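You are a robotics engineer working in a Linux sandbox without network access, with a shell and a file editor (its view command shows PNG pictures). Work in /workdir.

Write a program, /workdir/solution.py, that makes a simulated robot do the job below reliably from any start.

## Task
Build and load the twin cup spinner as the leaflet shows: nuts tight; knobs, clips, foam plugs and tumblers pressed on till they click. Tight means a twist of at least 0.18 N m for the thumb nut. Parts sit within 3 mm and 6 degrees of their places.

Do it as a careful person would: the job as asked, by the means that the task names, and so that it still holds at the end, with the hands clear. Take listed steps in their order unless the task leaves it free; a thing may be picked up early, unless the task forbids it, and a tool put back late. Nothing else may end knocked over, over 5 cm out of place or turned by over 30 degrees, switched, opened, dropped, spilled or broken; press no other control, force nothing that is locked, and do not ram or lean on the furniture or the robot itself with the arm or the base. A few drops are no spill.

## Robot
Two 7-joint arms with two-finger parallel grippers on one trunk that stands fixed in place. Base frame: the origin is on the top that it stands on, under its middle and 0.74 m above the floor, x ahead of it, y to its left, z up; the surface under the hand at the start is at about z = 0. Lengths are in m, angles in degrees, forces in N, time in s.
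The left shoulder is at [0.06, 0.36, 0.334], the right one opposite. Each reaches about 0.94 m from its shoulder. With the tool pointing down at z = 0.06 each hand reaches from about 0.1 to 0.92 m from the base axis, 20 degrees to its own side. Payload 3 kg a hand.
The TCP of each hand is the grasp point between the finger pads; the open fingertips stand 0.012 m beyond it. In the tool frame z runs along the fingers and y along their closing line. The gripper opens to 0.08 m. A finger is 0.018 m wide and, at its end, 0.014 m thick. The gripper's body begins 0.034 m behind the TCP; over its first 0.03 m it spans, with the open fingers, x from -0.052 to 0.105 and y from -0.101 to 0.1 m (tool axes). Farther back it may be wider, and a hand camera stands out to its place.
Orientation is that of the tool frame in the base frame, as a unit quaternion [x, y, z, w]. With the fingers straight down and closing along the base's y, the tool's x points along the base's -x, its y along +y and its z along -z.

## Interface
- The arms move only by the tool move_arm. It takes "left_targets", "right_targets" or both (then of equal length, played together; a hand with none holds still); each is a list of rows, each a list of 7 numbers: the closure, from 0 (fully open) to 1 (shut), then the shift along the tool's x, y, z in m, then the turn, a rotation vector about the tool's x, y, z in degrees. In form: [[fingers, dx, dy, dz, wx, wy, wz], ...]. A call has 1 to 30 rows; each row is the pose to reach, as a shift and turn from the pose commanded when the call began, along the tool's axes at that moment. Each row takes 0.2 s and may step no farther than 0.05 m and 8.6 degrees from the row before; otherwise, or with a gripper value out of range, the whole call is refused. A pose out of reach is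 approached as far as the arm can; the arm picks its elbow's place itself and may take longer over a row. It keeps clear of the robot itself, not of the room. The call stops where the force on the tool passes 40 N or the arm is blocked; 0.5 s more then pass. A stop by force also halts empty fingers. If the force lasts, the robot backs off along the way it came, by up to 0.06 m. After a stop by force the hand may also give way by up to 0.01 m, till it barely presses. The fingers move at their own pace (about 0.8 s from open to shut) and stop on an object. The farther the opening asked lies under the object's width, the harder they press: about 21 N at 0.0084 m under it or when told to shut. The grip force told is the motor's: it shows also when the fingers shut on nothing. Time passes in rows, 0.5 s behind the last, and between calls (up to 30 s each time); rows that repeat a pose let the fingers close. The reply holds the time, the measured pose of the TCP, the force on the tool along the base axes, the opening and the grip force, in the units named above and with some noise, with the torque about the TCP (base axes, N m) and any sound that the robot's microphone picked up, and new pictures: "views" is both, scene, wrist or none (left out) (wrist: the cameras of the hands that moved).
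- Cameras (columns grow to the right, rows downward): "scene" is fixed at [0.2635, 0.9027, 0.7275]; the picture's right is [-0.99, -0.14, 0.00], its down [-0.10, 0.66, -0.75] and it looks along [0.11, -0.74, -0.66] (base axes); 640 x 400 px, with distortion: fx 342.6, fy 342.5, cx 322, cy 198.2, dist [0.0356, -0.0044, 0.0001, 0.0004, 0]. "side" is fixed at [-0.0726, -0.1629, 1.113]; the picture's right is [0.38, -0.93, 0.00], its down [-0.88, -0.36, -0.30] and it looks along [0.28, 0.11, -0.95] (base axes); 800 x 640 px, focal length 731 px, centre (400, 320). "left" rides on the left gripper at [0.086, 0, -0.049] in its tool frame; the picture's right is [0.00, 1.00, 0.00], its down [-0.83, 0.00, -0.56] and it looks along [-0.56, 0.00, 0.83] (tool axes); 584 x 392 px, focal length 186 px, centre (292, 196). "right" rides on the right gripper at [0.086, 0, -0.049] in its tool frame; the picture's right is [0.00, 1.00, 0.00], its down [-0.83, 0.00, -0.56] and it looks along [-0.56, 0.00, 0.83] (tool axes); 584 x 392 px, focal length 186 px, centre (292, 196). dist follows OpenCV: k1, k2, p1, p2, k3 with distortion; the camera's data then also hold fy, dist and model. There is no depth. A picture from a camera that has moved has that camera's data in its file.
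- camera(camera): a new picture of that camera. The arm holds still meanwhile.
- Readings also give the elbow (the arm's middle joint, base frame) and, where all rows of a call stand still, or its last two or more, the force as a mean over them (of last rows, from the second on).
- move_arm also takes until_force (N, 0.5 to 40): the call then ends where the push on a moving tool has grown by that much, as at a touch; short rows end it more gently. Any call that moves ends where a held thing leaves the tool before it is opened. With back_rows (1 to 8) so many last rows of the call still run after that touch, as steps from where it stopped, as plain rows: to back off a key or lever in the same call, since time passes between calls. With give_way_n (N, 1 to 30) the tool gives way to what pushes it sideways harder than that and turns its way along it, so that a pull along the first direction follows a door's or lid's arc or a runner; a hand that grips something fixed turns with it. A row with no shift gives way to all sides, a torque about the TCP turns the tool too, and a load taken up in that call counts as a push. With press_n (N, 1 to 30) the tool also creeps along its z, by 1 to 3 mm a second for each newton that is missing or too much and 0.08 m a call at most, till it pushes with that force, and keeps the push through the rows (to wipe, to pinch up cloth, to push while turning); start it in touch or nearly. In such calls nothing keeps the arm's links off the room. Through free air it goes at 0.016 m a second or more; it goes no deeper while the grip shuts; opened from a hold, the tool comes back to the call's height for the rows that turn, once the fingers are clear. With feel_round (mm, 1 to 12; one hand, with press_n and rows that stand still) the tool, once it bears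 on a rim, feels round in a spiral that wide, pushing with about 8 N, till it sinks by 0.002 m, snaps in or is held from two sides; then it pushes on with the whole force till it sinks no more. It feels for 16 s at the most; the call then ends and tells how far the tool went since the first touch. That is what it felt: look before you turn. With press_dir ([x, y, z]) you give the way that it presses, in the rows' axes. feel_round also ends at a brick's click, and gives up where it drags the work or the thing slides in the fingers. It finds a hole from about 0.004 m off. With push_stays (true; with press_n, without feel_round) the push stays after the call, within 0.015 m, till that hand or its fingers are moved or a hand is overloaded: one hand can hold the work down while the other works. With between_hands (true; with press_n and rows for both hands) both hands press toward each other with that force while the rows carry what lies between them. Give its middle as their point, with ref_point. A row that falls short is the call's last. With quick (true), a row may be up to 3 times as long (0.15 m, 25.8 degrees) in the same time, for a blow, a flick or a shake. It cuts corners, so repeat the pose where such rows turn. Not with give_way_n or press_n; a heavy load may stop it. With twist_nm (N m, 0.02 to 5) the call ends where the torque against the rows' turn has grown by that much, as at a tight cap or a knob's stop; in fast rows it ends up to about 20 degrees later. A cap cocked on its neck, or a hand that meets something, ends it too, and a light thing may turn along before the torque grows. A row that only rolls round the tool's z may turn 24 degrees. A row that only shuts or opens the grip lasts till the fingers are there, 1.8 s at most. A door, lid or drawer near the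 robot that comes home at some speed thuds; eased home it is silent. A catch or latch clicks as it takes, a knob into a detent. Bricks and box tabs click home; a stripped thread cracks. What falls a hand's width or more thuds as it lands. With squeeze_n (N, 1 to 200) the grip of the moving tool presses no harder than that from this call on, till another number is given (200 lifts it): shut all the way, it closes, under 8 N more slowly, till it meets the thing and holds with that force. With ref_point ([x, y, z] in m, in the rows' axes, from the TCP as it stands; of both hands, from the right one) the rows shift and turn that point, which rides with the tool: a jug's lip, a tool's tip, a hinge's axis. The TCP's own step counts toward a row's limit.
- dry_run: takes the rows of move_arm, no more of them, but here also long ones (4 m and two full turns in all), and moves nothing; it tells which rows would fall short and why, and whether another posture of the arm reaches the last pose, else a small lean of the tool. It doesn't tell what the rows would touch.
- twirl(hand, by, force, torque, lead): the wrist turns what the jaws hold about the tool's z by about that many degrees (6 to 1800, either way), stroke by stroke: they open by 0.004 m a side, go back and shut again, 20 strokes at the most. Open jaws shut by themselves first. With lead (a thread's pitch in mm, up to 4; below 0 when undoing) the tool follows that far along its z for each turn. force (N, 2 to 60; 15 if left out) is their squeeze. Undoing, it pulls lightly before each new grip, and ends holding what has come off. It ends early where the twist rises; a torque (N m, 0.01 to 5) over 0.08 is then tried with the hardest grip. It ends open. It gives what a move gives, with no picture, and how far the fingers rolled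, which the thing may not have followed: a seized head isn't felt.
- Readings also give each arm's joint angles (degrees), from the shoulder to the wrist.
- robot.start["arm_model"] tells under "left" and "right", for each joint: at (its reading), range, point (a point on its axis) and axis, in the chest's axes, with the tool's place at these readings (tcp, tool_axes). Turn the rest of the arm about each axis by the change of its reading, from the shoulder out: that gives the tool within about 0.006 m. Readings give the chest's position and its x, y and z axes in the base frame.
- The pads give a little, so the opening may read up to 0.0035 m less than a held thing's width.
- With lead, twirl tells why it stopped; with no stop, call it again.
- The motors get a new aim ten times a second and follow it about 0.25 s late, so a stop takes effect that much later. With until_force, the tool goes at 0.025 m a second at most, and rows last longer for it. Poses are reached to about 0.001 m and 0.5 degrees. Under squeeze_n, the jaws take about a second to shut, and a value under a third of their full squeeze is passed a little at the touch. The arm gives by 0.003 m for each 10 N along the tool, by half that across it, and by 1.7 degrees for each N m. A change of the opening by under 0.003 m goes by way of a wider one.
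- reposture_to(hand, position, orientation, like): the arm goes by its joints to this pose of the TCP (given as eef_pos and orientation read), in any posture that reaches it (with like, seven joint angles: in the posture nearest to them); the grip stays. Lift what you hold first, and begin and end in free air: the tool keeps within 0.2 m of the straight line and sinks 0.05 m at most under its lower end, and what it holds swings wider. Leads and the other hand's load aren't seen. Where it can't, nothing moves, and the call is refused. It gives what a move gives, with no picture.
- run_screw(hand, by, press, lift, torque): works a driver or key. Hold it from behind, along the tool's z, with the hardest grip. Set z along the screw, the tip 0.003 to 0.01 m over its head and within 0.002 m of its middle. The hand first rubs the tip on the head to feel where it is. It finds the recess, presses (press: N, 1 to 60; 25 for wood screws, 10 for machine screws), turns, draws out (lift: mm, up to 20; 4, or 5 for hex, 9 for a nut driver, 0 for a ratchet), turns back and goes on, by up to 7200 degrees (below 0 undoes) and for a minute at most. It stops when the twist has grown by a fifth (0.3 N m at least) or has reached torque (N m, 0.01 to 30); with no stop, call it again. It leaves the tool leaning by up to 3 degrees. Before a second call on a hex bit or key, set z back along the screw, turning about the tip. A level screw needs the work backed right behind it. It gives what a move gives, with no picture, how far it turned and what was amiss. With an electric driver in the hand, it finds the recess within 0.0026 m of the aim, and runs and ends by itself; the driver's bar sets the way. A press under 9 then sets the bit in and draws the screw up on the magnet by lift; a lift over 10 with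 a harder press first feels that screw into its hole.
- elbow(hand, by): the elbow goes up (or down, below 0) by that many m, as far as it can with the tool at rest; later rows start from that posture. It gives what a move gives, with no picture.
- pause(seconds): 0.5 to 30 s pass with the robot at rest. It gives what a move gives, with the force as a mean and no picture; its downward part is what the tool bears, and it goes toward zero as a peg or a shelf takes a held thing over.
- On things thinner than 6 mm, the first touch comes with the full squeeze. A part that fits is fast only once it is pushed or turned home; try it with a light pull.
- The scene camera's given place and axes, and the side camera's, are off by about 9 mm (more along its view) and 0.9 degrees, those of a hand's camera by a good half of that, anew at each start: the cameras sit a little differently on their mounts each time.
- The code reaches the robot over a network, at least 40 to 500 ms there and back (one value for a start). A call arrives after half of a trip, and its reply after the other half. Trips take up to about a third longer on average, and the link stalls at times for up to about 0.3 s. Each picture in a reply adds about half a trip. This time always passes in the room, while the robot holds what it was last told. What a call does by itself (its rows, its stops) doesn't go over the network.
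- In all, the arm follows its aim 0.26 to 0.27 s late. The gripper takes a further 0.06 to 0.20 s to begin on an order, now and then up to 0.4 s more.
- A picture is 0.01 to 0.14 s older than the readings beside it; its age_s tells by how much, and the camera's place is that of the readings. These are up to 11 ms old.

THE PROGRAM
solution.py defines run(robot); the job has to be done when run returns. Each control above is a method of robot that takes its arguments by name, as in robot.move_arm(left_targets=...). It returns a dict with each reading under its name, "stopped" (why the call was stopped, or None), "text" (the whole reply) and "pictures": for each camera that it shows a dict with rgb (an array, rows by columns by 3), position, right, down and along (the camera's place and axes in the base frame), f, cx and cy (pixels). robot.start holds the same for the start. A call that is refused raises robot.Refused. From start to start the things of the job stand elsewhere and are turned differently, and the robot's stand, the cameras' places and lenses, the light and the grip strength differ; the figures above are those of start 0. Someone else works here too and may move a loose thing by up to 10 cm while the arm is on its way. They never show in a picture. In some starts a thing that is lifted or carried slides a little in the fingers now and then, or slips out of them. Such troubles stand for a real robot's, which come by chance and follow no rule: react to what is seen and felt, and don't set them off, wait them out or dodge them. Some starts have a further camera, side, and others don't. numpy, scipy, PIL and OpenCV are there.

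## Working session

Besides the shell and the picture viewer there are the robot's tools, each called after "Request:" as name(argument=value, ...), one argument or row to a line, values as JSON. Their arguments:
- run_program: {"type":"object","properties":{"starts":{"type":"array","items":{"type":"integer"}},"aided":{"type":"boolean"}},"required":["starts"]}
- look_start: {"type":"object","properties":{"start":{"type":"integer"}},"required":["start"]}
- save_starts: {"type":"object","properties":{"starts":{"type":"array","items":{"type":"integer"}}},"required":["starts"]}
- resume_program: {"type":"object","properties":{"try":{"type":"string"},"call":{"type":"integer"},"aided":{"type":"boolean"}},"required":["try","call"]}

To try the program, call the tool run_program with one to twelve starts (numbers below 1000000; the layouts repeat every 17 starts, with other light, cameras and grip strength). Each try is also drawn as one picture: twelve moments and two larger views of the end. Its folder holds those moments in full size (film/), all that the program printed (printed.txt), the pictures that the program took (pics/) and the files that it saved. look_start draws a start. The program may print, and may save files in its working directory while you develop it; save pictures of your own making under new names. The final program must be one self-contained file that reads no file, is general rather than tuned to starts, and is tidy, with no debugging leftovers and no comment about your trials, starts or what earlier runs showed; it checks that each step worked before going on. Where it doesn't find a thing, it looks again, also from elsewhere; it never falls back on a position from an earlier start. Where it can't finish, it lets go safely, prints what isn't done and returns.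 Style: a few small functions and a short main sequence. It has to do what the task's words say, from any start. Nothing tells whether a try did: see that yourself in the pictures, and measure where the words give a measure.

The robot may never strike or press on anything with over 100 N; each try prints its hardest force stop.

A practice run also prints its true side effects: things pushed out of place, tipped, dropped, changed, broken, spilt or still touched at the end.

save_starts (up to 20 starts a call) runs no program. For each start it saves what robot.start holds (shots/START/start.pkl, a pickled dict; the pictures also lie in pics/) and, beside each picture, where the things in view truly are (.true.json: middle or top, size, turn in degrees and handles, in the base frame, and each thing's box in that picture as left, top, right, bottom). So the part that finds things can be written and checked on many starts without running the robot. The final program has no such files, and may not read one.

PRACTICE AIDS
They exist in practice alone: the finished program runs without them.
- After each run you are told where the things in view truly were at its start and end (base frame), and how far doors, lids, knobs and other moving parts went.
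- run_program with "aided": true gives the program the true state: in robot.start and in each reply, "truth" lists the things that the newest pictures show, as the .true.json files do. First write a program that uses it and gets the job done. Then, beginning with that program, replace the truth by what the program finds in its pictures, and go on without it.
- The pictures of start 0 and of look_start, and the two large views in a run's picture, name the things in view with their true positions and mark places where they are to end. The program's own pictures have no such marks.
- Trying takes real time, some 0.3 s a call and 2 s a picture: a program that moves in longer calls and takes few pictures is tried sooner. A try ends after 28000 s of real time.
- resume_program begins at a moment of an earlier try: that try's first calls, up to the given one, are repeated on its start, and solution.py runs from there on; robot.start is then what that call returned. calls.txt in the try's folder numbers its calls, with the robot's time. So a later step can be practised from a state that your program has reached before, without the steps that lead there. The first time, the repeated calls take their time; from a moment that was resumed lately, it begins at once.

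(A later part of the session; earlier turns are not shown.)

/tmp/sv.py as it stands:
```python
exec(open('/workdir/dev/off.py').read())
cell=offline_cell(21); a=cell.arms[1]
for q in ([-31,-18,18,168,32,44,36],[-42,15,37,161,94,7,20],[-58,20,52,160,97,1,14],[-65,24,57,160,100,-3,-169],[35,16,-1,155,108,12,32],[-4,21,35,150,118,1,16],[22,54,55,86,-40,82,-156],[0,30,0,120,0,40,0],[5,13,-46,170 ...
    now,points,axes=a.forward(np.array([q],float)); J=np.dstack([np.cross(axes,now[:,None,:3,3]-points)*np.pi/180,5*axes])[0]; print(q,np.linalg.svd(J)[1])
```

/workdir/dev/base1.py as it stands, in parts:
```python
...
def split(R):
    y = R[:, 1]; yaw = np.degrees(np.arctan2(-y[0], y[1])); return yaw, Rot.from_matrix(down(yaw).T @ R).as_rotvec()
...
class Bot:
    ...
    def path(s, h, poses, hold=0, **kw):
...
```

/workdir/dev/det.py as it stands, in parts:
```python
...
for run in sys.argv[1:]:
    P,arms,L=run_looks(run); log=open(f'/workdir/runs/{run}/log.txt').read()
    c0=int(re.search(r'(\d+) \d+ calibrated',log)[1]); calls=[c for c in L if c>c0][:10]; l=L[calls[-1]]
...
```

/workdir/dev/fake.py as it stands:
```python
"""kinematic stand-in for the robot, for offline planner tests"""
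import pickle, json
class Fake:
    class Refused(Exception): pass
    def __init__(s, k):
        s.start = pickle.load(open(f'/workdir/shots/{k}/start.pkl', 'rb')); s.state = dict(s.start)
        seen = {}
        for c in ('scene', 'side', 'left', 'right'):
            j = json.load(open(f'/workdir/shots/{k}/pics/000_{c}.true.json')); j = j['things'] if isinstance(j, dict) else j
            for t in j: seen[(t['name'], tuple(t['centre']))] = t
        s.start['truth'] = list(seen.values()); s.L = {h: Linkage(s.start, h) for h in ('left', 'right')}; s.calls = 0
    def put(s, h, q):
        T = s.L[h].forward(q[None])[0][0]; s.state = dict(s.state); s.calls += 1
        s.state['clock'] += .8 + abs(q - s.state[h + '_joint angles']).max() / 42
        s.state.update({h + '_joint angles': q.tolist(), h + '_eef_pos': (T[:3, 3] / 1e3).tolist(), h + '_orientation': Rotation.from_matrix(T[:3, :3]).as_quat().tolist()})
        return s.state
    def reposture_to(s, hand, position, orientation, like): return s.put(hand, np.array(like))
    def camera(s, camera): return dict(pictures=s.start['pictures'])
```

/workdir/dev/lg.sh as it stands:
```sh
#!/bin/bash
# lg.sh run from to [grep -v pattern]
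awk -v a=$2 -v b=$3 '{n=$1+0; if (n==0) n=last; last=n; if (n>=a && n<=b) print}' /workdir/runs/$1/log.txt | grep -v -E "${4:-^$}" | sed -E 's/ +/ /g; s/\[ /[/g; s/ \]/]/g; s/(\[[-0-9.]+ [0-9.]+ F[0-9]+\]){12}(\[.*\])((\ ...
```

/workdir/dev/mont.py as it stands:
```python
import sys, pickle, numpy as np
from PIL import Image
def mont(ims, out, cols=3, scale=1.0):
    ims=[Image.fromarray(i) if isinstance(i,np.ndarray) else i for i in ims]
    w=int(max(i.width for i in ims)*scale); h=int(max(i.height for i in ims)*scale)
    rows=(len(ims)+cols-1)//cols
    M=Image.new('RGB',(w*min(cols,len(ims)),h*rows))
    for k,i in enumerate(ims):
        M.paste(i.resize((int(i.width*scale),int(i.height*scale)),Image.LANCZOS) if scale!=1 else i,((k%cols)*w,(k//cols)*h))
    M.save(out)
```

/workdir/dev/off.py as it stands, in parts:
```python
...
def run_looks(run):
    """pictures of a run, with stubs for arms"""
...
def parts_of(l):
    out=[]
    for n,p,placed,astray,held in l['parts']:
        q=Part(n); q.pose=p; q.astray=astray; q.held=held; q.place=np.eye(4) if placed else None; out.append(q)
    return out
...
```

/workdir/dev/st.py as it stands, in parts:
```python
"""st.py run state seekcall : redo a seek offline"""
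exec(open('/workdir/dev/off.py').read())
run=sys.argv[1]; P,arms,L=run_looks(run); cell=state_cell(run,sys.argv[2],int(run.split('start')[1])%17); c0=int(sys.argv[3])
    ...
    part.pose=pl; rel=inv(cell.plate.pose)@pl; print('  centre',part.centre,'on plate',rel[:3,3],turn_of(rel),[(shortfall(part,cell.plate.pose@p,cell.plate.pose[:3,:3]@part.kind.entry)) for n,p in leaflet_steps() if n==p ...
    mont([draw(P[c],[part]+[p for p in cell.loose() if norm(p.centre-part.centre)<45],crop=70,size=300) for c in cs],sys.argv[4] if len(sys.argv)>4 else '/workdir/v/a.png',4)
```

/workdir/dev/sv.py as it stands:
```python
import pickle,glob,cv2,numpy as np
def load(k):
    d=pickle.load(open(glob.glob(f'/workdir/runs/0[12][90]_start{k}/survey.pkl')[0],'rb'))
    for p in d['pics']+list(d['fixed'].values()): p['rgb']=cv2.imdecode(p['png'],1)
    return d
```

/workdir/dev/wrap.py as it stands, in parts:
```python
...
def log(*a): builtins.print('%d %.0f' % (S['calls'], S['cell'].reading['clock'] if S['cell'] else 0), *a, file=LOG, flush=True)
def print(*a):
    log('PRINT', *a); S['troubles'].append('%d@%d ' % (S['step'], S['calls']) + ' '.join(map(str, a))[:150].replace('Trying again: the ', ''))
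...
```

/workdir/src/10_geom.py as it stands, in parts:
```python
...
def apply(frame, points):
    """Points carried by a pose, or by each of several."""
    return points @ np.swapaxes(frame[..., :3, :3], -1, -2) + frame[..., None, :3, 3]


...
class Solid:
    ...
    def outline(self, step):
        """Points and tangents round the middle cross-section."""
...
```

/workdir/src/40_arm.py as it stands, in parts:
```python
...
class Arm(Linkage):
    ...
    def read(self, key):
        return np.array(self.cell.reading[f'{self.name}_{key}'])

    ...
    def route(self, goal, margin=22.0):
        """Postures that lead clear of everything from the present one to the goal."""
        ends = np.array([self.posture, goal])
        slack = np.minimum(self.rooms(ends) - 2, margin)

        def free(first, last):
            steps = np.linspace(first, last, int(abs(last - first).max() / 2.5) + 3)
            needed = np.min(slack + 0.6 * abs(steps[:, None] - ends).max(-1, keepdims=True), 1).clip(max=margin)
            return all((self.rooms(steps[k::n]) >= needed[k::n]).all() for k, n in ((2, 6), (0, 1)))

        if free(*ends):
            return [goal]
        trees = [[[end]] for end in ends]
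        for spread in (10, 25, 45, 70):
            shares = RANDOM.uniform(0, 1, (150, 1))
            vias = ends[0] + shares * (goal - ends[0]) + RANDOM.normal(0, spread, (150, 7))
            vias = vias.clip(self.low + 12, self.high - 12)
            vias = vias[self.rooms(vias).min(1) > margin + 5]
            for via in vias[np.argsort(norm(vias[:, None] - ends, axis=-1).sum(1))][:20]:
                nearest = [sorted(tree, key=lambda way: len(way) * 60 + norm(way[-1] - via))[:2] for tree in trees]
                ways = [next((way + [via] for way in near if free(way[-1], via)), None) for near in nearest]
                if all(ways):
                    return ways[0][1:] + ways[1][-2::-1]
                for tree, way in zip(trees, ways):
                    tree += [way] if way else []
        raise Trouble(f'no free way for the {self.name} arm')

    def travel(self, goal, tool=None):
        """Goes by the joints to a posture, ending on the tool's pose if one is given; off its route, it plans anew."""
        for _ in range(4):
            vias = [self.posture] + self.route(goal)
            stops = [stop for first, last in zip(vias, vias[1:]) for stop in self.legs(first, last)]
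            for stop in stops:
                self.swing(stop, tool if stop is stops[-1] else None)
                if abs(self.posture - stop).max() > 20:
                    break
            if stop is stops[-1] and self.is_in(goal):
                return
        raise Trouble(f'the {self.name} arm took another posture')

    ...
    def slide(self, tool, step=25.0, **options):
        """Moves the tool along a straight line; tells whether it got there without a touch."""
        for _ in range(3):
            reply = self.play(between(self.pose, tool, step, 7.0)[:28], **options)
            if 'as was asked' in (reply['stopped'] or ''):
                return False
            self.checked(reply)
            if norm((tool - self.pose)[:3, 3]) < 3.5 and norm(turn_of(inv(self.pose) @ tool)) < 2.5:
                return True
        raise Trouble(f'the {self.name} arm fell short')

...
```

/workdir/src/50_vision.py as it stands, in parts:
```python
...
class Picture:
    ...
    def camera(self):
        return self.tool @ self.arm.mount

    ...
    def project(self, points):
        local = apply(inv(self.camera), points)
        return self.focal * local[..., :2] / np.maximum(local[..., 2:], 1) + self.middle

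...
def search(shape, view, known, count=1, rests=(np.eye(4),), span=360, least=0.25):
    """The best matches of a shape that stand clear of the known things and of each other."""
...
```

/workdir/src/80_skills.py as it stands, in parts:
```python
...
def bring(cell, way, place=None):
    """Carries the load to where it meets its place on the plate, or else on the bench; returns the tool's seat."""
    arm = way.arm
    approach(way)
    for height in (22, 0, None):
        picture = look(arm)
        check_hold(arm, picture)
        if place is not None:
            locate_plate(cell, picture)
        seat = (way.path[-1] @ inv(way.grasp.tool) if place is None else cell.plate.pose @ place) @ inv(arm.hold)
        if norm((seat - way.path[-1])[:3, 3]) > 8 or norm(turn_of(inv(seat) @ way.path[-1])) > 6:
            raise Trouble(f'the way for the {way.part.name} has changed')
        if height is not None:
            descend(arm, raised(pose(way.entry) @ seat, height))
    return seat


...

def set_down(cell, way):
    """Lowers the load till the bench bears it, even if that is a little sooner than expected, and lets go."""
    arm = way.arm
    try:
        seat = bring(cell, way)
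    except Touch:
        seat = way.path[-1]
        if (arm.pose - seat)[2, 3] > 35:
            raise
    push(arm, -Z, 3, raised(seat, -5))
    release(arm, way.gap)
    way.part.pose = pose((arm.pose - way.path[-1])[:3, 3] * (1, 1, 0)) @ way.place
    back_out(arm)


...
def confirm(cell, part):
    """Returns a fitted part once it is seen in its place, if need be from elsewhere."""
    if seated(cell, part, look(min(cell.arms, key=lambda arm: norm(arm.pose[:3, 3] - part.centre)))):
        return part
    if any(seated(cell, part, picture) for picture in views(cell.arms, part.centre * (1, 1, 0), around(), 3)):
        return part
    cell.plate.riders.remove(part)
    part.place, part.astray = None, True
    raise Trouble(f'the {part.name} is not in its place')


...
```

Request:
run_program(
  starts=[102,103,104,107,108,116,118,105,110,113],
  aided=true,
)

```text
start 102: the program ran to its end; ended at 3528 s after 1484 calls; force stops 0; side effects: none; picture: runs/049_start102/film.png
truly, at the start (base frame, m): spinner base plate middle [0.29, 0.096, 0.01], turned -97.0 degrees; support bridge middle [0.272, 0.49, 0.021], turned -97.0 degrees; spinner motor middle [0.209, 0.377, 0.048], turned -98.0 degrees; bearing saddle middle [0.471, 0.437, 0.015], turned -81.0 degrees; drip tray middle [0.165, -0.223, 0.008], turned -94.0 degrees; pink collar arm middle [0.411, -0.25, 0.027], turned 178.0 degrees; spinner motor middle [0.323, 0.382, 0.048], turned -73.0 degrees; bearing saddle middle [0.549, 0.404, 0.015], turned -91.0 degrees; drip tray middle [0.3, -0.225, 0.008], turned -77.0 degrees; green collar arm middle [0.469, -0.252, 0.027], turned -2.0 degrees; speed knob middle [0.395, 0.336, 0.009], turned -102.0 degrees; keeper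 clip middle [0.492, 0.333, 0.027], turned -70.0 degrees; pink foam plug middle [0.248, -0.354, 0.064], turned -84.0 degrees; black skinny tumbler middle [0.343, -0.444, 0.065], turned -110.0 degrees; speed knob middle [0.392, 0.429, 0.009], turned -91.0 degrees; keeper clip middle [0.477, 0.392, 0.027], turned -84.0 degrees
truly, at the end (base frame, m): spinner base plate middle [0.323, 0.134, 0.01], turned -96.0 degrees; support bridge middle [0.325, 0.149, 0.028], turned -96.0 degrees; spinner motor middle [0.277, 0.265, 0.055], turned -96.0 degrees; bearing saddle middle [0.385, 0.143, 0.056], turned 83.0 degrees; drip tray middle [0.252, 0.041, 0.015], turned 84.0 degrees; pink collar arm middle [0.333, 0.062, 0.022], turned 168.0 degrees; spinner motor middle [0.397, 0.251, 0.055], turned -96.0 degrees; bearing saddle middle [0.265, 0.156, 0.056], turned -96.0 degrees; drip tray middle [0.372, 0.028, 0.015], turned -96.0 degrees; green collar arm middle [0.383, 0.126, 0.069], turned 84.0 degrees; speed knob middle [0.395, 0.237, 0.102], turned -108.0 degrees; keeper clip middle [0.492, 0.333, 0.027], turned -70.0 degrees; pink foam plug middle [0.248, -0.354, 0.064], turned -84.0 degrees; black skinny tumbler middle [0.343, -0.444, 0.065], turned -110.0 degrees; speed knob middle [0.316, 0.3, 0.018], turned -145.0 degrees; keeper clip middle [0.477, 0.392, 0.027], turned -84.0 degrees
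step 14 cpu 1007 MB 337 | ying again: no hand can bring the pink arm to its place | 14@1479 Trying again: no hand can bring the pink arm to its place | 14@1479 Trying again: no hand can bring the pink arm to its place | 14@1479 FAILED no hand can bring the pink arm to its place | 14@1479 Stopped: no hand can bring the pink arm to its place. Not done: pink arm, clip, clip, green plug, pink plug, white tumbler, black tumbler

start 103: the program ran to its end; ended at 366 s after 141 calls; force stops 1, the hardest at 40 N; side effects: none; picture: runs/049_start103/film.png
truly, at the start (base frame, m): spinner base plate middle [0.288, 0.081, 0.01], turned -76.0 degrees; support bridge middle [0.31, 0.501, 0.021], turned -86.0 degrees; spinner motor middle [0.218, 0.377, 0.048], turned -62.0 degrees; bearing saddle middle [0.469, 0.437, 0.015], turned -106.0 degrees; drip tray middle [0.183, -0.233, 0.008], turned -109.0 degrees; pink collar arm middle [0.446, -0.23, 0.027], turned -178.0 degrees; spinner motor middle [0.321, 0.4, 0.048], turned -89.0 degrees; bearing saddle middle [0.485, 0.504, 0.015], turned -115.0 degrees; drip tray middle [0.325, -0.227, 0.008], turned -80.0 degrees; green collar arm middle [0.504, -0.228, 0.027], turned 2.0 degrees; speed knob middle [0.482, 0.2, 0.009], turned -110.0 degrees; keeper clip middle [0.483, 0.313, 0.027], turned -87.0 degrees; pink foam plug middle [0.247, -0.373, 0.064], turned -128.0 degrees; black skinny tumbler middle [0.333, -0.444, 0.065], turned -108.0 degrees; speed knob middle [0.4, 0.394, 0.009], turned -102.0 degrees; keeper clip middle [0.513, 0.379, 0.027], turned -129.0 degrees
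truly, at the end (base frame, m): spinner base plate middle [0.35, 0.047, 0.01], turned -90.0 degrees; support bridge middle [0.209, 0.69, 0.021], turned 0.0 degrees; spinner motor middle [0.215, 0.379, 0.048], turned -65.0 degrees; bearing saddle middle [0.469, 0.437, 0.015], turned -106.0 degrees; drip tray middle [0.183, -0.233, 0.008], turned -109.0 degrees; pink collar arm middle [0.446, -0.23, 0.027], turned -178.0 degrees; spinner motor middle [0.288, 0.349, 0.054], turned -76.0 degrees; bearing saddle middle [0.485, 0.504, 0.015], turned -115.0 degrees; drip tray middle [0.325, -0.227, 0.008], turned -80.0 degrees; green collar arm middle [0.504, -0.228, 0.027], turned 2.0 degrees; speed knob middle [0.482, 0.2, 0.009], turned -110.0 degrees; keeper clip middle [0.483, 0.313, 0.027], turned -87.0 degrees; pink foam plug middle [0.247, -0.373, 0.064], turned -128.0 degrees; black skinny tumbler middle [0.333, -0.444, 0.065], turned -108.0 degrees; speed knob middle [0.4, 0.394, 0.009], turned -102.0 degrees; keeper clip middle [0.513, 0.379, 0.027], turned -129.0 degrees
step 1 cpu 173 MB 335 | @140 Trying again: no hand can bring the motor to its place | 1@140 Trying again: no hand can bring the motor to its place | 1@140 Trying again: no hand can bring the motor to its place | 1@140 FAILED no hand can bring the motor to its place | 1@140 Stopped: no hand can bring the motor to its place. Not done: motor, motor, bridge, nut, nut, nut, knob, knob, saddle, saddle, tray, tray, green arm, p

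start 104: the program ran to its end; ended at 5329 s after 2157 calls; force stops 0; side effects: none; picture: runs/049_start104/film.png
truly, at the start (base frame, m): spinner base plate middle [0.354, -0.407, 0.01], turned -90.0 degrees; support bridge middle [0.193, 0.001, 0.021], turned -91.0 degrees; spinner motor middle [0.18, -0.185, 0.048], turned -68.0 degrees; bearing saddle middle [0.505, -0.021, 0.015], turned -94.0 degrees; drip tray middle [0.122, -0.699, 0.008], turned -77.0 degrees; pink collar arm middle [0.451, -0.744, 0.027], turned 176.0 degrees; spinner motor middle [0.353, -0.127, 0.048], turned -86.0 degrees; bearing saddle middle [0.486, 0.035, 0.015], turned -93.0 degrees; drip tray middle [0.265, -0.72, 0.008], turned -75.0 degrees; green collar arm middle [0.509, -0.748, 0.027], turned -4.0 degrees; speed knob middle [0.291, -0.129, 0.009], turned -58.0 degrees; keeper clip middle [0.511, -0.165, 0.027], turned -99.0 degrees; pink foam plug middle [0.166, -0.826, 0.064], turned -65.0 degrees; black skinny tumbler middle [0.224, -0.938, 0.065], turned -120.0 degrees; speed knob middle [0.425, -0.124, 0.009], turned -114.0 degrees; keeper clip middle [0.597, -0.148, 0.027], turned -74.0 degrees
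truly, at the end (base frame, m): spinner base plate middle [0.323, -0.247, 0.01], turned -91.0 degrees; support bridge middle [0.324, -0.232, 0.028], turned -91.0 degrees; spinner motor middle [0.386, -0.124, 0.055], turned -91.0 degrees; bearing saddle middle [0.264, -0.231, 0.056], turned 89.0 degrees; drip tray middle [0.263, -0.347, 0.015], turned -91.0 degrees; pink collar arm middle [0.263, -0.246, 0.068], turned 89.0 degrees; spinner motor middle [0.265, -0.121, 0.055], turned -91.0 degrees; bearing saddle middle [0.38, -0.201, 0.019], turned -73.0 degrees; drip tray middle [0.382, -0.349, 0.015], turned 89.0 degrees; green collar arm middle [0.439, -0.695, 0.026], turned -68.0 degrees; speed knob middle [0.265, -0.135, 0.102], turned -42.0 degrees; keeper clip middle [0.313, -0.178, 0.019], turned 34.0 degrees; pink foam plug middle [0.262, -0.329, 0.067], turned -1.0 degrees; black skinny tumbler middle [0.261, -0.341, 0.067], turned 0.0 degrees; speed knob middle [0.386, -0.138, 0.102], turned -159.0 degrees; keeper clip middle [0.064, -0.229, 0.012], turned -28.0 degrees
solution.py:1575: RuntimeWarning: invalid value encountered in arccos
  turn = np.degrees(np.arccos(min(step[2, 2], 1))) if part.kind.folds == ROUND else norm(turn_of(step))
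step 20 cpu 861 MB 340 |  met something | 20@1889 slid black tumbler [-1.6  0.   2.4] 0.0 was 0.56 | 20@1890 right hand met something | 20@1946 black tumbler did not go home | 20@1954 black tumbler has slid in the fingers | 20@1973 black tumbler is not where it was | 20@2037 black tumbler did not go home | 20@2059 black tumbler stands elsewhere | 20@2094 plate is not where it was | 20@2147 The spinner is built and loaded.

start 107: the program ran to its end; ended at 3952 s after 1751 calls; force stops 0; side effects: none; picture: runs/049_start107/film.png
truly, at the start (base frame, m): spinner base plate middle [0.348, -0.414, 0.01], turned -76.0 degrees; support bridge middle [0.285, -0.008, 0.021], turned -80.0 degrees; spinner motor middle [0.184, -0.116, 0.048], turned -100.0 degrees; bearing saddle middle [0.428, -0.039, 0.015], turned -93.0 degrees; drip tray middle [0.146, -0.671, 0.008], turned -82.0 degrees; pink collar arm middle [0.413, -0.744, 0.027], turned 176.0 degrees; spinner motor middle [0.346, -0.119, 0.048], turned -93.0 degrees; bearing saddle middle [0.544, 0.03, 0.015], turned -91.0 degrees; drip tray middle [0.256, -0.715, 0.008], turned -109.0 degrees; green collar arm middle [0.471, -0.748, 0.027], turned -4.0 degrees; speed knob middle [0.438, -0.17, 0.009], turned -89.0 degrees; keeper clip middle [0.527, -0.166, 0.027], turned -61.0 degrees; pink foam plug middle [0.168, -0.873, 0.064], turned -57.0 degrees; black skinny tumbler middle [0.435, -0.974, 0.065], turned -112.0 degrees; speed knob middle [0.412, -0.099, 0.009], turned -78.0 degrees; keeper clip middle [0.514, -0.09, 0.027], turned -103.0 degrees
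truly, at the end (base frame, m): spinner base plate middle [0.342, -0.394, 0.01], turned -80.0 degrees; support bridge middle [0.339, -0.38, 0.028], turned 100.0 degrees; spinner motor middle [0.38, -0.262, 0.055], turned -81.0 degrees; bearing saddle middle [0.28, -0.389, 0.056], turned -80.0 degrees; drip tray middle [0.3, -0.502, 0.015], turned -80.0 degrees; pink collar arm middle [0.412, -0.744, 0.027], turned 176.0 degrees; spinner motor middle [0.262, -0.282, 0.055], turned -80.0 degrees; bearing saddle middle [0.399, -0.37, 0.056], turned 100.0 degrees; drip tray middle [0.418, -0.482, 0.015], turned -81.0 degrees; green collar arm middle [0.312, -0.132, 0.015], turned -173.0 degrees; speed knob middle [0.383, -0.276, 0.102], turned -65.0 degrees; keeper clip middle [0.527, -0.166, 0.027], turned -61.0 degrees; pink foam plug middle [0.168, -0.873, 0.064], turned -57.0 degrees; black skinny tumbler middle [0.435, -0.974, 0.065], turned -112.0 degrees; speed knob middle [0.264, -0.296, 0.102], turned -144.0 degrees; keeper clip middle [0.514, -0.09, 0.027], turned -103.0 degrees
step 13 cpu 447 MB 335 | @1377 slid green arm [0.  0.  2.4] -0.0 was 0.51 | 13@1490 green arm did not go home | 13@1580 green arm did not go home | 13@1669 green arm did not go home | 13@1741 green arm did not go home | 13@1748 FAILED the green arm has slid in the fingers | 13@1749 Stopped: the green arm has slid in the fingers. Not done: green arm, pink arm, clip, clip, green plug, pink plug, white tumbler, black tumbler

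start 108: the program ran to its end; ended at 5596 s after 2822 calls; force stops 0; side effects: none; picture: runs/049_start108/film.png
truly, at the start (base frame, m): spinner base plate middle [0.25, -0.381, 0.01], turned -98.0 degrees; support bridge middle [0.251, 0.046, 0.021], turned -100.0 degrees; spinner motor middle [0.121, -0.064, 0.048], turned -106.0 degrees; bearing saddle middle [0.41, 0.017, 0.015], turned -99.0 degrees; drip tray middle [0.209, -0.674, 0.008], turned -90.0 degrees; pink collar arm middle [0.359, -0.699, 0.027], turned -176.0 degrees; spinner motor middle [0.277, -0.059, 0.048], turned -93.0 degrees; bearing saddle middle [0.395, 0.08, 0.015], turned -95.0 degrees; drip tray middle [0.29, -0.67, 0.008], turned -90.0 degrees; green collar arm middle [0.417, -0.695, 0.027], turned 4.0 degrees; speed knob middle [0.423, -0.113, 0.009], turned -99.0 degrees; keeper clip middle [0.422, -0.169, 0.027], turned -89.0 degrees; pink foam plug middle [0.087, -0.695, 0.064], turned -88.0 degrees; black skinny tumbler middle [0.368, -0.918, 0.065], turned -93.0 degrees; speed knob middle [0.405, -0.026, 0.009], turned -79.0 degrees; keeper clip middle [0.481, -0.098, 0.027], turned -88.0 degrees
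truly, at the end (base frame, m): spinner base plate middle [0.332, -0.283, 0.01], turned -80.0 degrees; support bridge middle [0.329, -0.269, 0.028], turned -81.0 degrees; spinner motor middle [0.371, -0.151, 0.055], turned -80.0 degrees; bearing saddle middle [0.389, -0.259, 0.056], turned 99.0 degrees; drip tray middle [0.263, -0.098, 0.018], turned 180.0 degrees; pink collar arm middle [0.232, -0.317, 0.038], turned 100.0 degrees; spinner motor middle [0.244, -0.193, 0.065], turned -95.0 degrees; bearing saddle middle [0.27, -0.278, 0.056], turned -82.0 degrees; drip tray middle [0.407, -0.373, 0.015], turned -80.0 degrees; green collar arm middle [0.392, -0.274, 0.068], turned 99.0 degrees; speed knob middle [0.373, -0.164, 0.102], turned -122.0 degrees; keeper clip middle [0.667, -0.008, 0.012], turned 43.0 degrees; pink foam plug middle [0.305, -0.374, 0.031], turned -172.0 degrees; black skinny tumbler middle [0.368, -0.919, 0.065], turned -93.0 degrees; speed knob middle [0.246, -0.22, 0.106], turned -117.0 degrees; keeper clip middle [0.481, -0.073, 0.012], turned 92.0 degrees
solution.py:1575: RuntimeWarning: invalid value encountered in arccos
  turn = np.degrees(np.arccos(min(step[2, 2], 1))) if part.kind.folds == ROUND else norm(turn_of(step))
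step 18 cpu 1455 MB 356 | home | 18@2477 pink plug did not go home | 18@2558 pink plug did not go home | 18@2640 pink plug did not go home | 18@2701 pink plug did not go home | 18@2747 right hand met something | 18@2764 right hand met something | 18@2781 right hand met something | 18@2809 FAILED the pink plug did not go home | 18@2810 Stopped: the pink plug did not go home. Not done: pink plug, white tumbler, black tumbler

start 116: the program ran to its end; ended at 4751 s after 2238 calls; force stops 0; side effects: none; picture: runs/049_start116/film.png
truly, at the start (base frame, m): spinner base plate middle [0.291, -0.273, 0.01], turned -78.0 degrees; support bridge middle [0.237, 0.158, 0.021], turned -94.0 degrees; spinner motor middle [0.147, 0.047, 0.048], turned -75.0 degrees; bearing saddle middle [0.53, 0.009, 0.015], turned -91.0 degrees; drip tray middle [0.181, -0.59, 0.008], turned -85.0 degrees; pink collar arm middle [0.383, -0.58, 0.027], turned 177.0 degrees; spinner motor middle [0.276, 0.028, 0.048], turned -75.0 degrees; bearing saddle middle [0.489, 0.179, 0.015], turned -78.0 degrees; drip tray middle [0.274, -0.584, 0.008], turned -101.0 degrees; green collar arm middle [0.441, -0.584, 0.027], turned -3.0 degrees; speed knob middle [0.398, -0.016, 0.009], turned -86.0 degrees; keeper clip middle [0.45, -0.017, 0.027], turned -101.0 degrees; pink foam plug middle [0.117, -0.726, 0.064], turned -94.0 degrees; black skinny tumbler middle [0.257, -0.812, 0.065], turned -112.0 degrees; speed knob middle [0.353, -0.015, 0.009], turned -105.0 degrees; keeper clip middle [0.432, 0.066, 0.027], turned -74.0 degrees
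truly, at the end (base frame, m): spinner base plate middle [0.31, -0.281, 0.01], turned -84.0 degrees; support bridge middle [0.307, -0.266, 0.028], turned -83.0 degrees; spinner motor middle [0.236, -0.164, 0.055], turned -83.0 degrees; bearing saddle middle [0.525, 0.008, 0.018], turned -91.0 degrees; drip tray middle [0.262, -0.388, 0.015], turned -84.0 degrees; pink collar arm middle [0.382, -0.581, 0.027], turned 177.0 degrees; spinner motor middle [0.355, -0.15, 0.055], turned -84.0 degrees; bearing saddle middle [0.367, -0.259, 0.056], turned -84.0 degrees; drip tray middle [0.381, -0.373, 0.015], turned -83.0 degrees; green collar arm middle [0.371, -0.296, 0.057], turned -17.0 degrees; speed knob middle [0.318, -0.108, 0.018], turned -97.0 degrees; keeper clip middle [0.542, 0.21, 0.027], turned -180.0 degrees; pink foam plug middle [0.117, -0.726, 0.064], turned -94.0 degrees; black skinny tumbler middle [0.257, -0.812, 0.065], turned -112.0 degrees; speed knob middle [0.356, -0.164, 0.102], turned -110.0 degrees; keeper clip middle [0.232, -0.048, 0.027], turned 150.0 degrees
step 13 cpu 730 MB 336 | 42 green arm did not go home | 13@1764 green arm did not go home | 13@1843 green arm did not go home | 13@1960 green arm did not go home | 13@2030 green arm did not go home | 13@2160 green arm did not go home | 13@2233 FAILED the green arm did not go home | 13@2234 Stopped: the green arm did not go home. Not done: green arm, pink arm, clip, clip, green plug, pink plug, white tumbler, black tumbler

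start 118: the program ran to its end; ended at 6958 s after 3019 calls; force stops 1, the hardest at 40 N; side effects: none; picture: runs/049_start118/film.png
truly, at the start (base frame, m): spinner base plate middle [0.363, -0.219, 0.01], turned -83.0 degrees; support bridge middle [0.212, 0.203, 0.021], turned -98.0 degrees; spinner motor middle [0.215, 0.089, 0.048], turned -68.0 degrees; bearing saddle middle [0.511, 0.17, 0.015], turned -100.0 degrees; drip tray middle [0.206, -0.525, 0.008], turned -80.0 degrees; pink collar arm middle [0.454, -0.54, 0.027], turned 168.0 degrees; spinner motor middle [0.349, 0.095, 0.048], turned -81.0 degrees; bearing saddle middle [0.549, 0.231, 0.015], turned -70.0 degrees; drip tray middle [0.313, -0.514, 0.008], turned -77.0 degrees; green collar arm middle [0.511, -0.553, 0.027], turned -12.0 degrees; speed knob middle [0.42, 0.035, 0.009], turned -96.0 degrees; keeper clip middle [0.478, 0.033, 0.027], turned -83.0 degrees; pink foam plug middle [0.233, -0.676, 0.064], turned -111.0 degrees; black skinny tumbler middle [0.341, -0.731, 0.065], turned -122.0 degrees; speed knob middle [0.535, 0.026, 0.009], turned -118.0 degrees; keeper clip middle [0.47, 0.12, 0.027], turned -100.0 degrees
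truly, at the end (base frame, m): spinner base plate middle [0.357, -0.217, 0.01], turned -83.0 degrees; support bridge middle [0.356, -0.202, 0.028], turned -83.0 degrees; spinner motor middle [0.282, -0.101, 0.055], turned -83.0 degrees; bearing saddle middle [0.344, -0.155, 0.019], turned -23.0 degrees; drip tray middle [0.311, -0.324, 0.015], turned -83.0 degrees; pink collar arm middle [0.34, -0.215, 0.031], turned -32.0 degrees; spinner motor middle [0.401, -0.087, 0.055], turned -83.0 degrees; bearing saddle middle [0.415, -0.194, 0.056], turned -83.0 degrees; drip tray middle [0.429, -0.308, 0.015], turned -83.0 degrees; green collar arm middle [0.418, -0.212, 0.068], turned 98.0 degrees; speed knob middle [0.19, -0.08, 0.009], turned -113.0 degrees; keeper clip middle [0.478, 0.033, 0.027], turned -83.0 degrees; pink foam plug middle [0.601, -0.692, 0.023], turned -89.0 degrees; black skinny tumbler middle [0.341, -0.731, 0.065], turned -122.0 degrees; speed knob middle [0.403, -0.1, 0.102], turned -128.0 degrees; keeper clip middle [0.471, 0.12, 0.027], turned -100.0 degrees
solution.py:1575: RuntimeWarning: invalid value encountered in arccos
  turn = np.degrees(np.arccos(min(step[2, 2], 1))) if part.kind.folds == ROUND else norm(turn_of(step))
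step 14 cpu 936 MB 353 | not go home | 14@2498 pink arm did not go home | 14@2598 pink arm did not go home | 14@2673 pink arm did not go home | 14@2771 pink arm did not go home | 14@2844 pink arm did not go home | 14@2952 pink arm did not go home | 14@3015 FAILED the pink arm did not go home | 14@3016 Stopped: the pink arm did not go home. Not done: pink arm, clip, clip, green plug, pink plug, white tumbler, black tumbler

start 105: the program ran to its end; ended at 3476 s after 1419 calls; force stops 0; side effects: none; picture: runs/049_start105/film.png
truly, at the start (base frame, m): spinner base plate middle [0.371, -0.203, 0.01], turned -98.0 degrees; support bridge middle [0.277, 0.191, 0.021], turned -91.0 degrees; spinner motor middle [0.185, 0.054, 0.048], turned -109.0 degrees; bearing saddle middle [0.45, 0.175, 0.015], turned -90.0 degrees; drip tray middle [0.262, -0.502, 0.008], turned -96.0 degrees; pink collar arm middle [0.478, -0.553, 0.027], turned 159.0 degrees; spinner motor middle [0.329, 0.082, 0.048], turned -91.0 degrees; bearing saddle middle [0.56, 0.145, 0.015], turned -79.0 degrees; drip tray middle [0.356, -0.533, 0.008], turned -94.0 degrees; green collar arm middle [0.532, -0.573, 0.027], turned -21.0 degrees; speed knob middle [0.422, 0.027, 0.009], turned -87.0 degrees; keeper clip middle [0.478, 0.044, 0.027], turned -84.0 degrees; pink foam plug middle [0.208, -0.621, 0.064], turned -111.0 degrees; black skinny tumbler middle [0.318, -0.725, 0.065], turned -101.0 degrees; speed knob middle [0.413, 0.068, 0.009], turned -106.0 degrees; keeper clip middle [0.475, 0.094, 0.027], turned -84.0 degrees
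truly, at the end (base frame, m): spinner base plate middle [0.437, -0.387, 0.024], turned -82.0 degrees; support bridge middle [0.434, -0.371, 0.041], turned -83.0 degrees; spinner motor middle [0.361, -0.269, 0.059], turned -83.0 degrees; bearing saddle middle [0.493, -0.05, 0.018], turned -49.0 degrees; drip tray middle [0.398, -0.498, 0.041], turned 106.0 degrees; pink collar arm middle [0.374, -0.396, 0.079], turned -89.0 degrees; spinner motor middle [0.48, -0.252, 0.059], turned -82.0 degrees; bearing saddle middle [0.493, -0.361, 0.069], turned 96.0 degrees; drip tray middle [0.524, -0.48, 0.041], turned 110.0 degrees; green collar arm middle [0.495, -0.392, 0.083], turned -82.0 degrees; speed knob middle [0.481, -0.262, 0.107], turned -83.0 degrees; keeper clip middle [0.535, 0.031, 0.012], turned -93.0 degrees; pink foam plug middle [0.382, -0.509, 0.079], turned 5.0 degrees; black skinny tumbler middle [0.318, -0.725, 0.065], turned -101.0 degrees; speed knob middle [0.363, -0.279, 0.107], turned -133.0 degrees; keeper clip middle [0.493, -0.36, 0.074], turned -84.0 degrees
step 18 cpu 1216 MB 335 | he commanded pose is now the measured one | 18@1364 pink plug is lost | 18@1384 right hand met something | 18@1414 FAILED the right arm stopped: stopped (right hand): the held thing left the tool; the commanded pose is now the measured one | 18@1415 Stopped: the right arm stopped: stopped (right hand): the held thing left the tool; the commanded pose is now the measured one. Not done: pink plug, w

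start 110: the program ran to its end; ended at 2533 s after 1157 calls; force stops 0; side effects: none; picture: runs/049_start110/film.png
truly, at the start (base frame, m): spinner base plate middle [0.365, -0.32, 0.01], turned -98.0 degrees; support bridge middle [0.308, 0.109, 0.021], turned -91.0 degrees; spinner motor middle [0.184, 0.006, 0.048], turned -90.0 degrees; bearing saddle middle [0.548, 0.013, 0.015], turned -102.0 degrees; drip tray middle [0.155, -0.617, 0.008], turned -83.0 degrees; pink collar arm middle [0.449, -0.631, 0.027], turned -180.0 degrees; spinner motor middle [0.334, -0.014, 0.048], turned -100.0 degrees; bearing saddle middle [0.457, 0.151, 0.015], turned -125.0 degrees; drip tray middle [0.356, -0.613, 0.008], turned -77.0 degrees; green collar arm middle [0.507, -0.631, 0.027], turned 0.0 degrees; speed knob middle [0.415, -0.049, 0.009], turned -87.0 degrees; keeper clip middle [0.485, -0.058, 0.027], turned -109.0 degrees; pink foam plug middle [0.24, -0.759, 0.064], turned -65.0 degrees; black skinny tumbler middle [0.39, -0.872, 0.065], turned -124.0 degrees; speed knob middle [0.401, 0.024, 0.009], turned -84.0 degrees; keeper clip middle [0.478, 0.009, 0.027], turned -77.0 degrees
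truly, at the end (base frame, m): spinner base plate middle [0.352, -0.321, 0.01], turned -94.0 degrees; support bridge middle [0.353, -0.306, 0.028], turned -94.0 degrees; spinner motor middle [0.301, -0.193, 0.055], turned -94.0 degrees; bearing saddle middle [0.413, -0.311, 0.056], turned 86.0 degrees; drip tray middle [0.285, -0.417, 0.015], turned -94.0 degrees; pink collar arm middle [0.292, -0.317, 0.069], turned 86.0 degrees; spinner motor middle [0.421, -0.202, 0.055], turned -94.0 degrees; bearing saddle middle [0.294, -0.302, 0.056], turned 86.0 degrees; drip tray middle [0.406, -0.425, 0.017], turned -95.0 degrees; green collar arm middle [0.413, -0.327, 0.069], turned 166.0 degrees; speed knob middle [0.3, -0.207, 0.102], turned -161.0 degrees; keeper clip middle [0.294, -0.302, 0.062], turned -94.0 degrees; pink foam plug middle [0.24, -0.759, 0.064], turned -65.0 degrees; black skinny tumbler middle [0.39, -0.872, 0.065], turned -124.0 degrees; speed knob middle [0.42, -0.216, 0.102], turned -149.0 degrees; keeper clip middle [0.413, -0.31, 0.063], turned -95.0 degrees
step 17 cpu 533 MB 336 |  17@1116 right hand met something | 17@1122 right hand met something | 17@1127 right hand met something | 17@1132 right hand met something | 17@1137 right hand met something | 17@1142 right hand met something | 17@1148 right hand met something | 17@1153 FAILED the right hand met something | 17@1154 Stopped: the right hand met something. Not done: green plug, pink plug, white tumbler, black tumbler

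start 113: the program ran to its end; ended at 5514 s after 2657 calls; force stops 0; side effects: none; picture: runs/049_start113/film.png
truly, at the start (base frame, m): spinner base plate middle [0.364, -0.222, 0.01], turned -76.0 degrees; support bridge middle [0.198, 0.191, 0.021], turned -101.0 degrees; spinner motor middle [0.158, 0.062, 0.048], turned -112.0 degrees; bearing saddle middle [0.57, 0.039, 0.015], turned -66.0 degrees; drip tray middle [0.198, -0.534, 0.008], turned -86.0 degrees; pink collar arm middle [0.471, -0.548, 0.027], turned 171.0 degrees; spinner motor middle [0.328, 0.095, 0.048], turned -94.0 degrees; bearing saddle middle [0.553, 0.19, 0.015], turned -102.0 degrees; drip tray middle [0.339, -0.522, 0.008], turned -117.0 degrees; green collar arm middle [0.529, -0.558, 0.027], turned -9.0 degrees; speed knob middle [0.44, 0.015, 0.009], turned -106.0 degrees; keeper clip middle [0.509, 0.044, 0.027], turned -94.0 degrees; pink foam plug middle [0.241, -0.665, 0.064], turned -100.0 degrees; black skinny tumbler middle [0.289, -0.753, 0.065], turned -54.0 degrees; speed knob middle [0.438, 0.134, 0.009], turned -92.0 degrees; keeper clip middle [0.527, 0.103, 0.027], turned -78.0 degrees
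truly, at the end (base frame, m): spinner base plate middle [0.336, -0.19, 0.01], turned -82.0 degrees; support bridge middle [0.334, -0.175, 0.028], turned -82.0 degrees; spinner motor middle [0.258, -0.075, 0.055], turned -82.0 degrees; bearing saddle middle [0.275, -0.183, 0.056], turned 99.0 degrees; drip tray middle [0.292, -0.298, 0.015], turned 98.0 degrees; pink collar arm middle [0.285, -0.223, 0.056], turned -67.0 degrees; spinner motor middle [0.377, -0.059, 0.055], turned -82.0 degrees; bearing saddle middle [0.394, -0.166, 0.056], turned -82.0 degrees; drip tray middle [0.409, -0.28, 0.015], turned -82.0 degrees; green collar arm middle [0.397, -0.184, 0.068], turned 99.0 degrees; speed knob middle [0.26, -0.089, 0.102], turned 171.0 degrees; keeper clip middle [0.391, 0.179, 0.027], turned -1.0 degrees; pink foam plug middle [0.511, -0.718, 0.064], turned -45.0 degrees; black skinny tumbler middle [0.289, -0.753, 0.065], turned -54.0 degrees; speed knob middle [0.38, -0.073, 0.102], turned -84.0 degrees; keeper clip middle [0.54, 0.241, 0.027], turned 0.0 degrees
solution.py:1575: RuntimeWarning: invalid value encountered in arccos
  turn = np.degrees(np.arccos(min(step[2, 2], 1))) if part.kind.folds == ROUND else norm(turn_of(step))
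step 14 cpu 638 MB 337 | not go home | 14@2075 pink arm did not go home | 14@2150 pink arm did not go home | 14@2249 pink arm did not go home | 14@2340 pink arm did not go home | 14@2460 pink arm did not go home | 14@2538 pink arm did not go home | 14@2652 FAILED the pink arm did not go home | 14@2653 Stopped: the pink arm did not go home. Not done: pink arm, clip, clip, green plug, pink plug, white tumbler, black tumbler
```

```bash
cd /workdir && cat > dev/sum.py <<'E'
"""sum.py runs... : per step with trouble, a compact story"""
import sys,re,glob,os
for d in sys.argv[1:]:
    steps=[]; 
    for l in open(d+'/log.txt'):
        m=re.search(r'(\d+) (\d+) == step (\d+) (\w+) ?(.*?) ?cpu',l)
        if m: steps.append([m[3]+' '+(m[5] or m[4]),int(m[1]),[]]); continue
        if not steps: continue
        E=steps[-1][2]
        m=re.search(r'DROP (\w) .*\[(.*)\] on plate \[(.*)\]',l)
        if m: E.append('DROP%s(%s)'%(m[1],','.join('%.0f'%float(v) for v in m[3].split())))
        m=re.search(r'PRINT (.*)',l)
        if m and 'fell' not in m[1][-6:]:
            t=m[1].replace('Trying again: ','')
            for k,v in (('no hand can','nohand'),('did not go home','nohome'),('met something','touch'),('is lost','lost'),('plate is not','PLATE?'),('not where it was','notthere'),('stands elsewhere','elsew'),('has slid','SLID'),('slid ','s'),('missed','missed'),('left the','SLIP'),('not in its place','notplace'),('has changed','waychg'),('no free way','noway'),('FAILED','FAIL'),('Stopped',''),('another posture','posture'),('fell short','short'),('built','DONE')):
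                if k in t: t=('FAIL' if 'FAILED' in t else v); break
            E.append(t[:30])
        if 'set_down' in l: E.append('set')
    print(os.path.basename(d))
    for k,(n,c,E) in enumerate(steps):
        if any(e!='set' for e in E):
            out=[]
            for e in E:
                if out and out[-1][0]==e: out[-1][1]+=1
                else: out.append([e,1])
            print('  ',n,'@%d:'%c,' '.join(e+('x%d'%k if k>1 else '') for e,k in out)[:int(os.environ.get('W',150))])
E
python dev/sum.py runs/049_*
```

```text
049_start102
   2 motor @159: set DROPt(-396,-101,120) touchx12 setx3
   3 bridge @541: DROPt(-228,-26,149) set s
   4 nut @617: DROPd(-170,59,60) nohome
   8 knob @1186: DROPt(-165,-25,132) nohandx12 FAIL
   10 saddle @1233: DROPt(-289,150,130) setx2
   12 tray @1359: DROPl(371,-118,127)
   14 pink arm @1457: DROPt(78,8,161) nohandx12 FAIL nohand
049_start103
   1 motor @93: DROPt(-277,16,159) set nohandx12 FAIL nohand
049_start104
   2 motor @112: DROPd(-123,-60,134)
   3 bridge @140: DROPl(-418,-124,39) SLID set
   4 nut @204: DROPt(-185,63,136)
   5 nut @345: notthere DROPt(-412,-21,65) notthere setx2
   6 nut @548: nottherex2 set elsew set DROPt(-168,-35,190) set nohandx9 FAIL
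   7 knob @676: DROPl(-386,-110,44)
   9 saddle @754: DROPl(-376,185,76)
   10 saddle @801: set DROPt(-340,172,126)
   11 tray @878: DROPt(105,59,143) nohomex2 set
   12 tray @985: set DROPt(208,-166,147)
   14 pink arm @1089: DROPl(340,90,90) set
   16 clip @1214: set DROPt(-213,-9,163) nohandx12 FAIL
   19 white tumbler @1321: DROPt(512,88,115) set nohome SLID setx2 PLATE? nohome setx2 PLATE?x2 set nohome setx2 SLID set s set touch nohome set s elsew set notthere FAIL
   20 black tumbler @1756: DROPt(454,-232,112) set s touch s touch set SLID set notthere touch s touch set nohome SLID set notthere set nohome set elsew set PLATE? DONE
049_start105
   2 motor @98: DROPt(-192,-136,141)
   3 bridge @151: DROPt(-184,8,153) set
   4 nut @232: notthere DROPt(-328,31,108)
   6 nut @487: DROPd(-17,-0,66)
   9 saddle @578: DROPt(-52,70,162)
   10 saddle @633: DROPl(-275,105,91) set nohandx12 FAIL
   12 tray @708: set SLIP
   16 clip @914: nohandx13 FAIL
   17 green plug @914: SLIP set DROPt(374,10,201) set
   18 pink plug @1010: notplace set SLIP lostx5 notthere set SLIP lost set SLIP lost touch set FAIL SLIP
049_start107
   2 motor @124: DROPl(-274,50,120)
   3 bridge @174: DROPt(-358,38,111)
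   5 nut @333: DROPd(-170,-60,89)
   6 nut @474: DROPl(-496,105,53)
   10 saddle @603: set DROPt(-312,115,151) set
   11 tray @673: DROPt(156,31,148)
   13 green arm @743: DROPt(47,67,155) set nohomex2 set nohomex2 set nohomex2 set nohomex2 set s set nohomex2 set nohomex2 set FAIL SLID
049_start108
   1 motor @194: DROPt(-208,33,148)
   2 motor @251: DROPl(-220,4,147) set
   3 bridge @321: notthere DROPt(-407,-72,118) set
   4 nut @414: DROPt(-268,80,146)
   5 nut @659: DROPt(-364,-175,48) lostx4 set notthere notplace lostx6 FAIL
   6 nut @1149: notthere lost nottherex2 set DROPt(-373,-124,127) nohandx8 FAIL
   7 knob @1275: DROPl(-291,79,127)
   8 knob @1333: DROPt(-225,7,149) lost
   12 tray @1552: set DROPt(-173,-60,167) set nohandx12 FAIL
   14 pink arm @1656: set DROPl(407,-28,187) set touch setx2
   15 clip @1807: DROPt(-243,146,170) set nohandx12 FAIL
   16 clip @1854: nohandx13 FAIL
   17 green plug @1854: nohome PLATE? set touch DROPl(463,-169,56) set nohome setx4 PLATE?
   18 pink plug @2165: DROPt(346,-271,114) set nohome set SLID set touch set s nohome setx3 nohome setx3 nohome setx3 nohome setx3 nohome setx2 nohome setx2 touchx3 FAIL noh
049_start110
   1 motor @75: DROPd(-125,60,102)
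   3 bridge @132: DROPt(-358,-10,130) set
   4 nut @204: DROPt(-337,-41,98)
   6 nut @443: DROPt(-312,6,84)
   8 knob @524: DROPt(-195,4,157)
   9 saddle @576: DROPt(-423,101,110)
   10 saddle @632: set DROPt(-454,132,87) set
   11 tray @714: DROPt(202,59,237)
   12 tray @764: set DROPt(330,-158,128) set
   14 pink arm @876: set DROPd(28,-60,133) set
   15 clip @1000: DROPd(-14,60,156)
   17 green plug @1070: DROPl(420,42,100) s touch set touch set touch set touch set touch set touch set touch set touch set touch set touch set touch set touch set FAIL touch
049_start113
   2 motor @120: DROPd(-122,-61,113)
   3 bridge @151: DROPt(-362,-5,145)
   5 nut @316: DROPl(-474,-12,41)
   7 knob @515: DROPt(-153,99,159) notthere nohome set
   8 knob @629: setx2 DROPt(-258,91,145) nohome setx3 SLID set nohome setx3 waychg nohome setx2 SLID set s set SLID set nohome set missed set waychg nohome short setx
   9 saddle @1175: DROPd(-14,59,102)
   11 tray @1280: DROPd(99,59,63)
   14 pink arm @1440: set DROPt(-194,10,158) set nohomex2 set nohomex2 setx2 nohomex2 set nohomex2 set nohomex2 setx2 nohomex2 setx2 FAIL nohome
049_start116
   1 motor @80: DROPt(-210,45,149)
   6 nut @442: DROPt(-314,156,156) nohandx12 FAIL
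   8 knob @497: DROPt(-170,36,156) touchx2 set touch setx2 nohandx9 FAIL
   9 saddle @686: DROPd(-14,60,101)
   10 saddle @734: DROPl(-264,253,71) set nohandx12 FAIL
   11 tray @793: setx2 nohome set
   12 tray @918: set DROPt(222,-42,129) set SLIP set SLID set SLIP
   13 green arm @1056: set DROPt(266,93,152) set s set nohomex2 set SLID set nohomex2 set nohomex2 setx2 nohomex2 setx2 nohomex2 setx2 nohome FAIL nohome
049_start118
   1 motor @73: DROPl(-312,40,167)
   2 motor @119: DROPd(-124,-60,105)
   3 bridge @154: DROPt(-406,-34,119)
   4 nut @214: DROPt(-274,99,125)
   5 nut @392: nohomex2 set notthere lost DROPt(-426,-95,55)
   6 nut @628: set DROPt(-258,-14,64) nohome lostx11 FAIL
   7 knob @1095: DROPt(-185,89,154) nohome set
   8 knob @1195: set DROPt(-242,36,127) elsewx2 set s nohome setx2 elsew set s missed nohome setx2 SLID setx2 nohome setx3 missed touch s nohome set missed FAIL
   12 tray @1784: setx2 DROPd(441,-25,100) setx2
   14 pink arm @1950: set nohomex2 set SLID setx2 DROPt(-66,-178,134) set nohomex2 set nohomex2 set nohomex2 set nohomex2 set nohome FAIL nohome
```

```bash
cd /workdir; W=140 dev/lg.sh 049_start107 756 850 'plate \[|    >|hold|astray' | head -44
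```

```text
758 1802 PRINT Trying again: fell
759 1804 seek green arm [415.7 -432.8 154.5]
769 1821 stray 1.11 (array([407.8, -414.7, 55.8]), array([0.8, 32. , -70.9]))
769 1821 found [407.8 -414.7 55.8] [0.8 32. -70.9] true[0.2 0.7 0.2]
769 1821 take green arm right cost 20 tilt 43 gap 46 width 30 at [14.5 0. 4.]
772 1848 spot green arm [0.1 0.0 0.0/0.2] like 0.66 fit [0.1 0.1 -0.1/0.4] true[0.2 0.7 0.2]
774 1854 spot green arm [-0.0 -0.1 0.0/-0.0] like 0.69 fit [-0.1 -0.1 0.0/-0.0] true[0.2 0.7 0.2]
778 1860 taken gap 29.2 grip 30.4 F [0.2 0. -0.9] slid [0.3 0. -0.1]
778 1860 set_down green arm right cost 21 tilt 14 gap 37 width 30 at [14.5 0. 4.] [337.2 -655.1 14.7]
786 1879 push 3 left 4.6 side [0.5 -1. 0.] F [-0.8 -0.2 2.2] T [1. 5. 0.] 
789 1883 take green arm right cost 9 tilt 14 gap 46 width 30 at [14.5 0. 4.]
792 1886 spot green arm [0.3 -0.2 0.0/-0.8] like 0.57 fit [0.7 -0.4 -0.2/-1.7] true[0.1 1.0 0.3]
794 1893 spot green arm [0.0 -0.0 0.0/0.4] like 0.68 fit [0.0 -0.1 -0.3/0.7] true[0.1 1.1 0.3]
798 1900 taken gap 29.2 grip 31.1 F [0.4 -0.5 -0.2] slid [-0.3 0. 0.8]
798 1900 mount green arm right cost 59 tilt 15 gap 37 width 30 at [14.5 0. 4.]
807 1922 push 4 left 23.3 side [0. 0.3 -0.5] F [5.2 -0.4 -1.3] T [-4. -3. 6.] 
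810 1932 push 5 left 23.3 side [-0. -0.2 -0.4] F [6.6 0.6 -2.3] T [-2. -7. 5.] 
818 1950 push 5 left 23.4 side [0. 0.1 -0.2] F [4.5 -0.1 0.1] T [-3. 6. 8.] 
825 1967 push 5 left 22.8 side [-0. -0.8 -1.6] F [4.8 -1. -1.1] T [0. -4. 11.] 
833 1985 push 5 left 23.0 side [-0. -0.7 -1.3] F [4.8 -1.1 -1.4] T [-3. -6. 8.] 
843 2005 push 5 left 23.0 side [-0. -0.7 1.1] F [4.8 -0.7 -0.6] T [0. -3. 8.] 
850 2022 push 5 left 22.8 side [-0. -0.4 0.9] F [3.8 -1.1 -0.3] T [1. -7. 4.] 
```

```bash
cd /workdir && cat > dev/zs.py <<'E'
"""zs.py name local_xyz half run:call ... : zoom on a point of the part nearest to the hand"""
exec(open('/workdir/dev/off.py').read())
name=sys.argv[1]; pt=np.array(eval(sys.argv[2]),float); half=float(sys.argv[3]); ims=[]; cache={}
for a in sys.argv[4:]:
    run,c=a.split(':'); run=run if '_' in run else '049_start'+run
    if run not in cache: cache[run]=run_looks(run)
    P,arms,L=cache[run]; c=min((k for k in L if k>=int(c))); p=P[c]; l=L[c]
    q=min([q for q in parts_of(l) if name in q.name],key=lambda q:(not q.held,norm(q.centre-l['tool'][:3,3])))
    if q.held: q.pose=p.tool@l['hold']
    w=apply(q.pose,pt[None]); uv=p.project(w)[0]; k=120/(half*p.focal/norm(w[0]-p.camera[:3,3])); o=120-k*uv
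    im=cv2.warpAffine((255*(p.rgb/255.)**.7).astype('u1'),np.array([[k,0,o[0]],[0,k,o[1]]]),(240,240),flags=cv2.INTER_CUBIC)
    if os.environ.get('O','1')=='1':
        for u in (p.outline(q.shape,q.pose)[1]*k+o).round().astype(int): cv2.circle(im,(int(u[0]),int(u[1])),0,(0,255,255),-1)
    cv2.putText(im,'%s:%d'%(run[-3:],c),(2,12),0,.4,(255,255,0)); ims.append(im)
mont(ims,'/workdir/v/a.png',5)
E
for s in 107 113 116 118; do grep -h -E "spot (green|pink) arm" runs/049_start$s/log.txt | awk '{printf "%s ",$1} END {print ""}'; done; python dev/zs.py arm "(-74,0,0)" 30 107:792 107:794 107:797 107:803 107:805
```

```text
748 750 772 774 792 794 944 946 1083 1085 1239 1241 1389 1391 1416 1418 1602 1604 
1403 1405 1443 1445 1467 1469 1492 1494 1515 1517 1663 1665 1821 1823 1843 1845 2001 2003 2171 2173 2360 2362 2383 2385 2560 2562 2580 2582 
1059 1061 1083 1085 1105 1108 1130 1132 1321 1323 1496 1498 1661 1663 1681 1683 1861 1864 1884 1887 2050 2052 2076 2078 
1919 1921 1953 1955 1976 1978 2140 2142 2167 2169 2188 2190 2353 2355 2518 2520 2694 2696 2866 2868 
```

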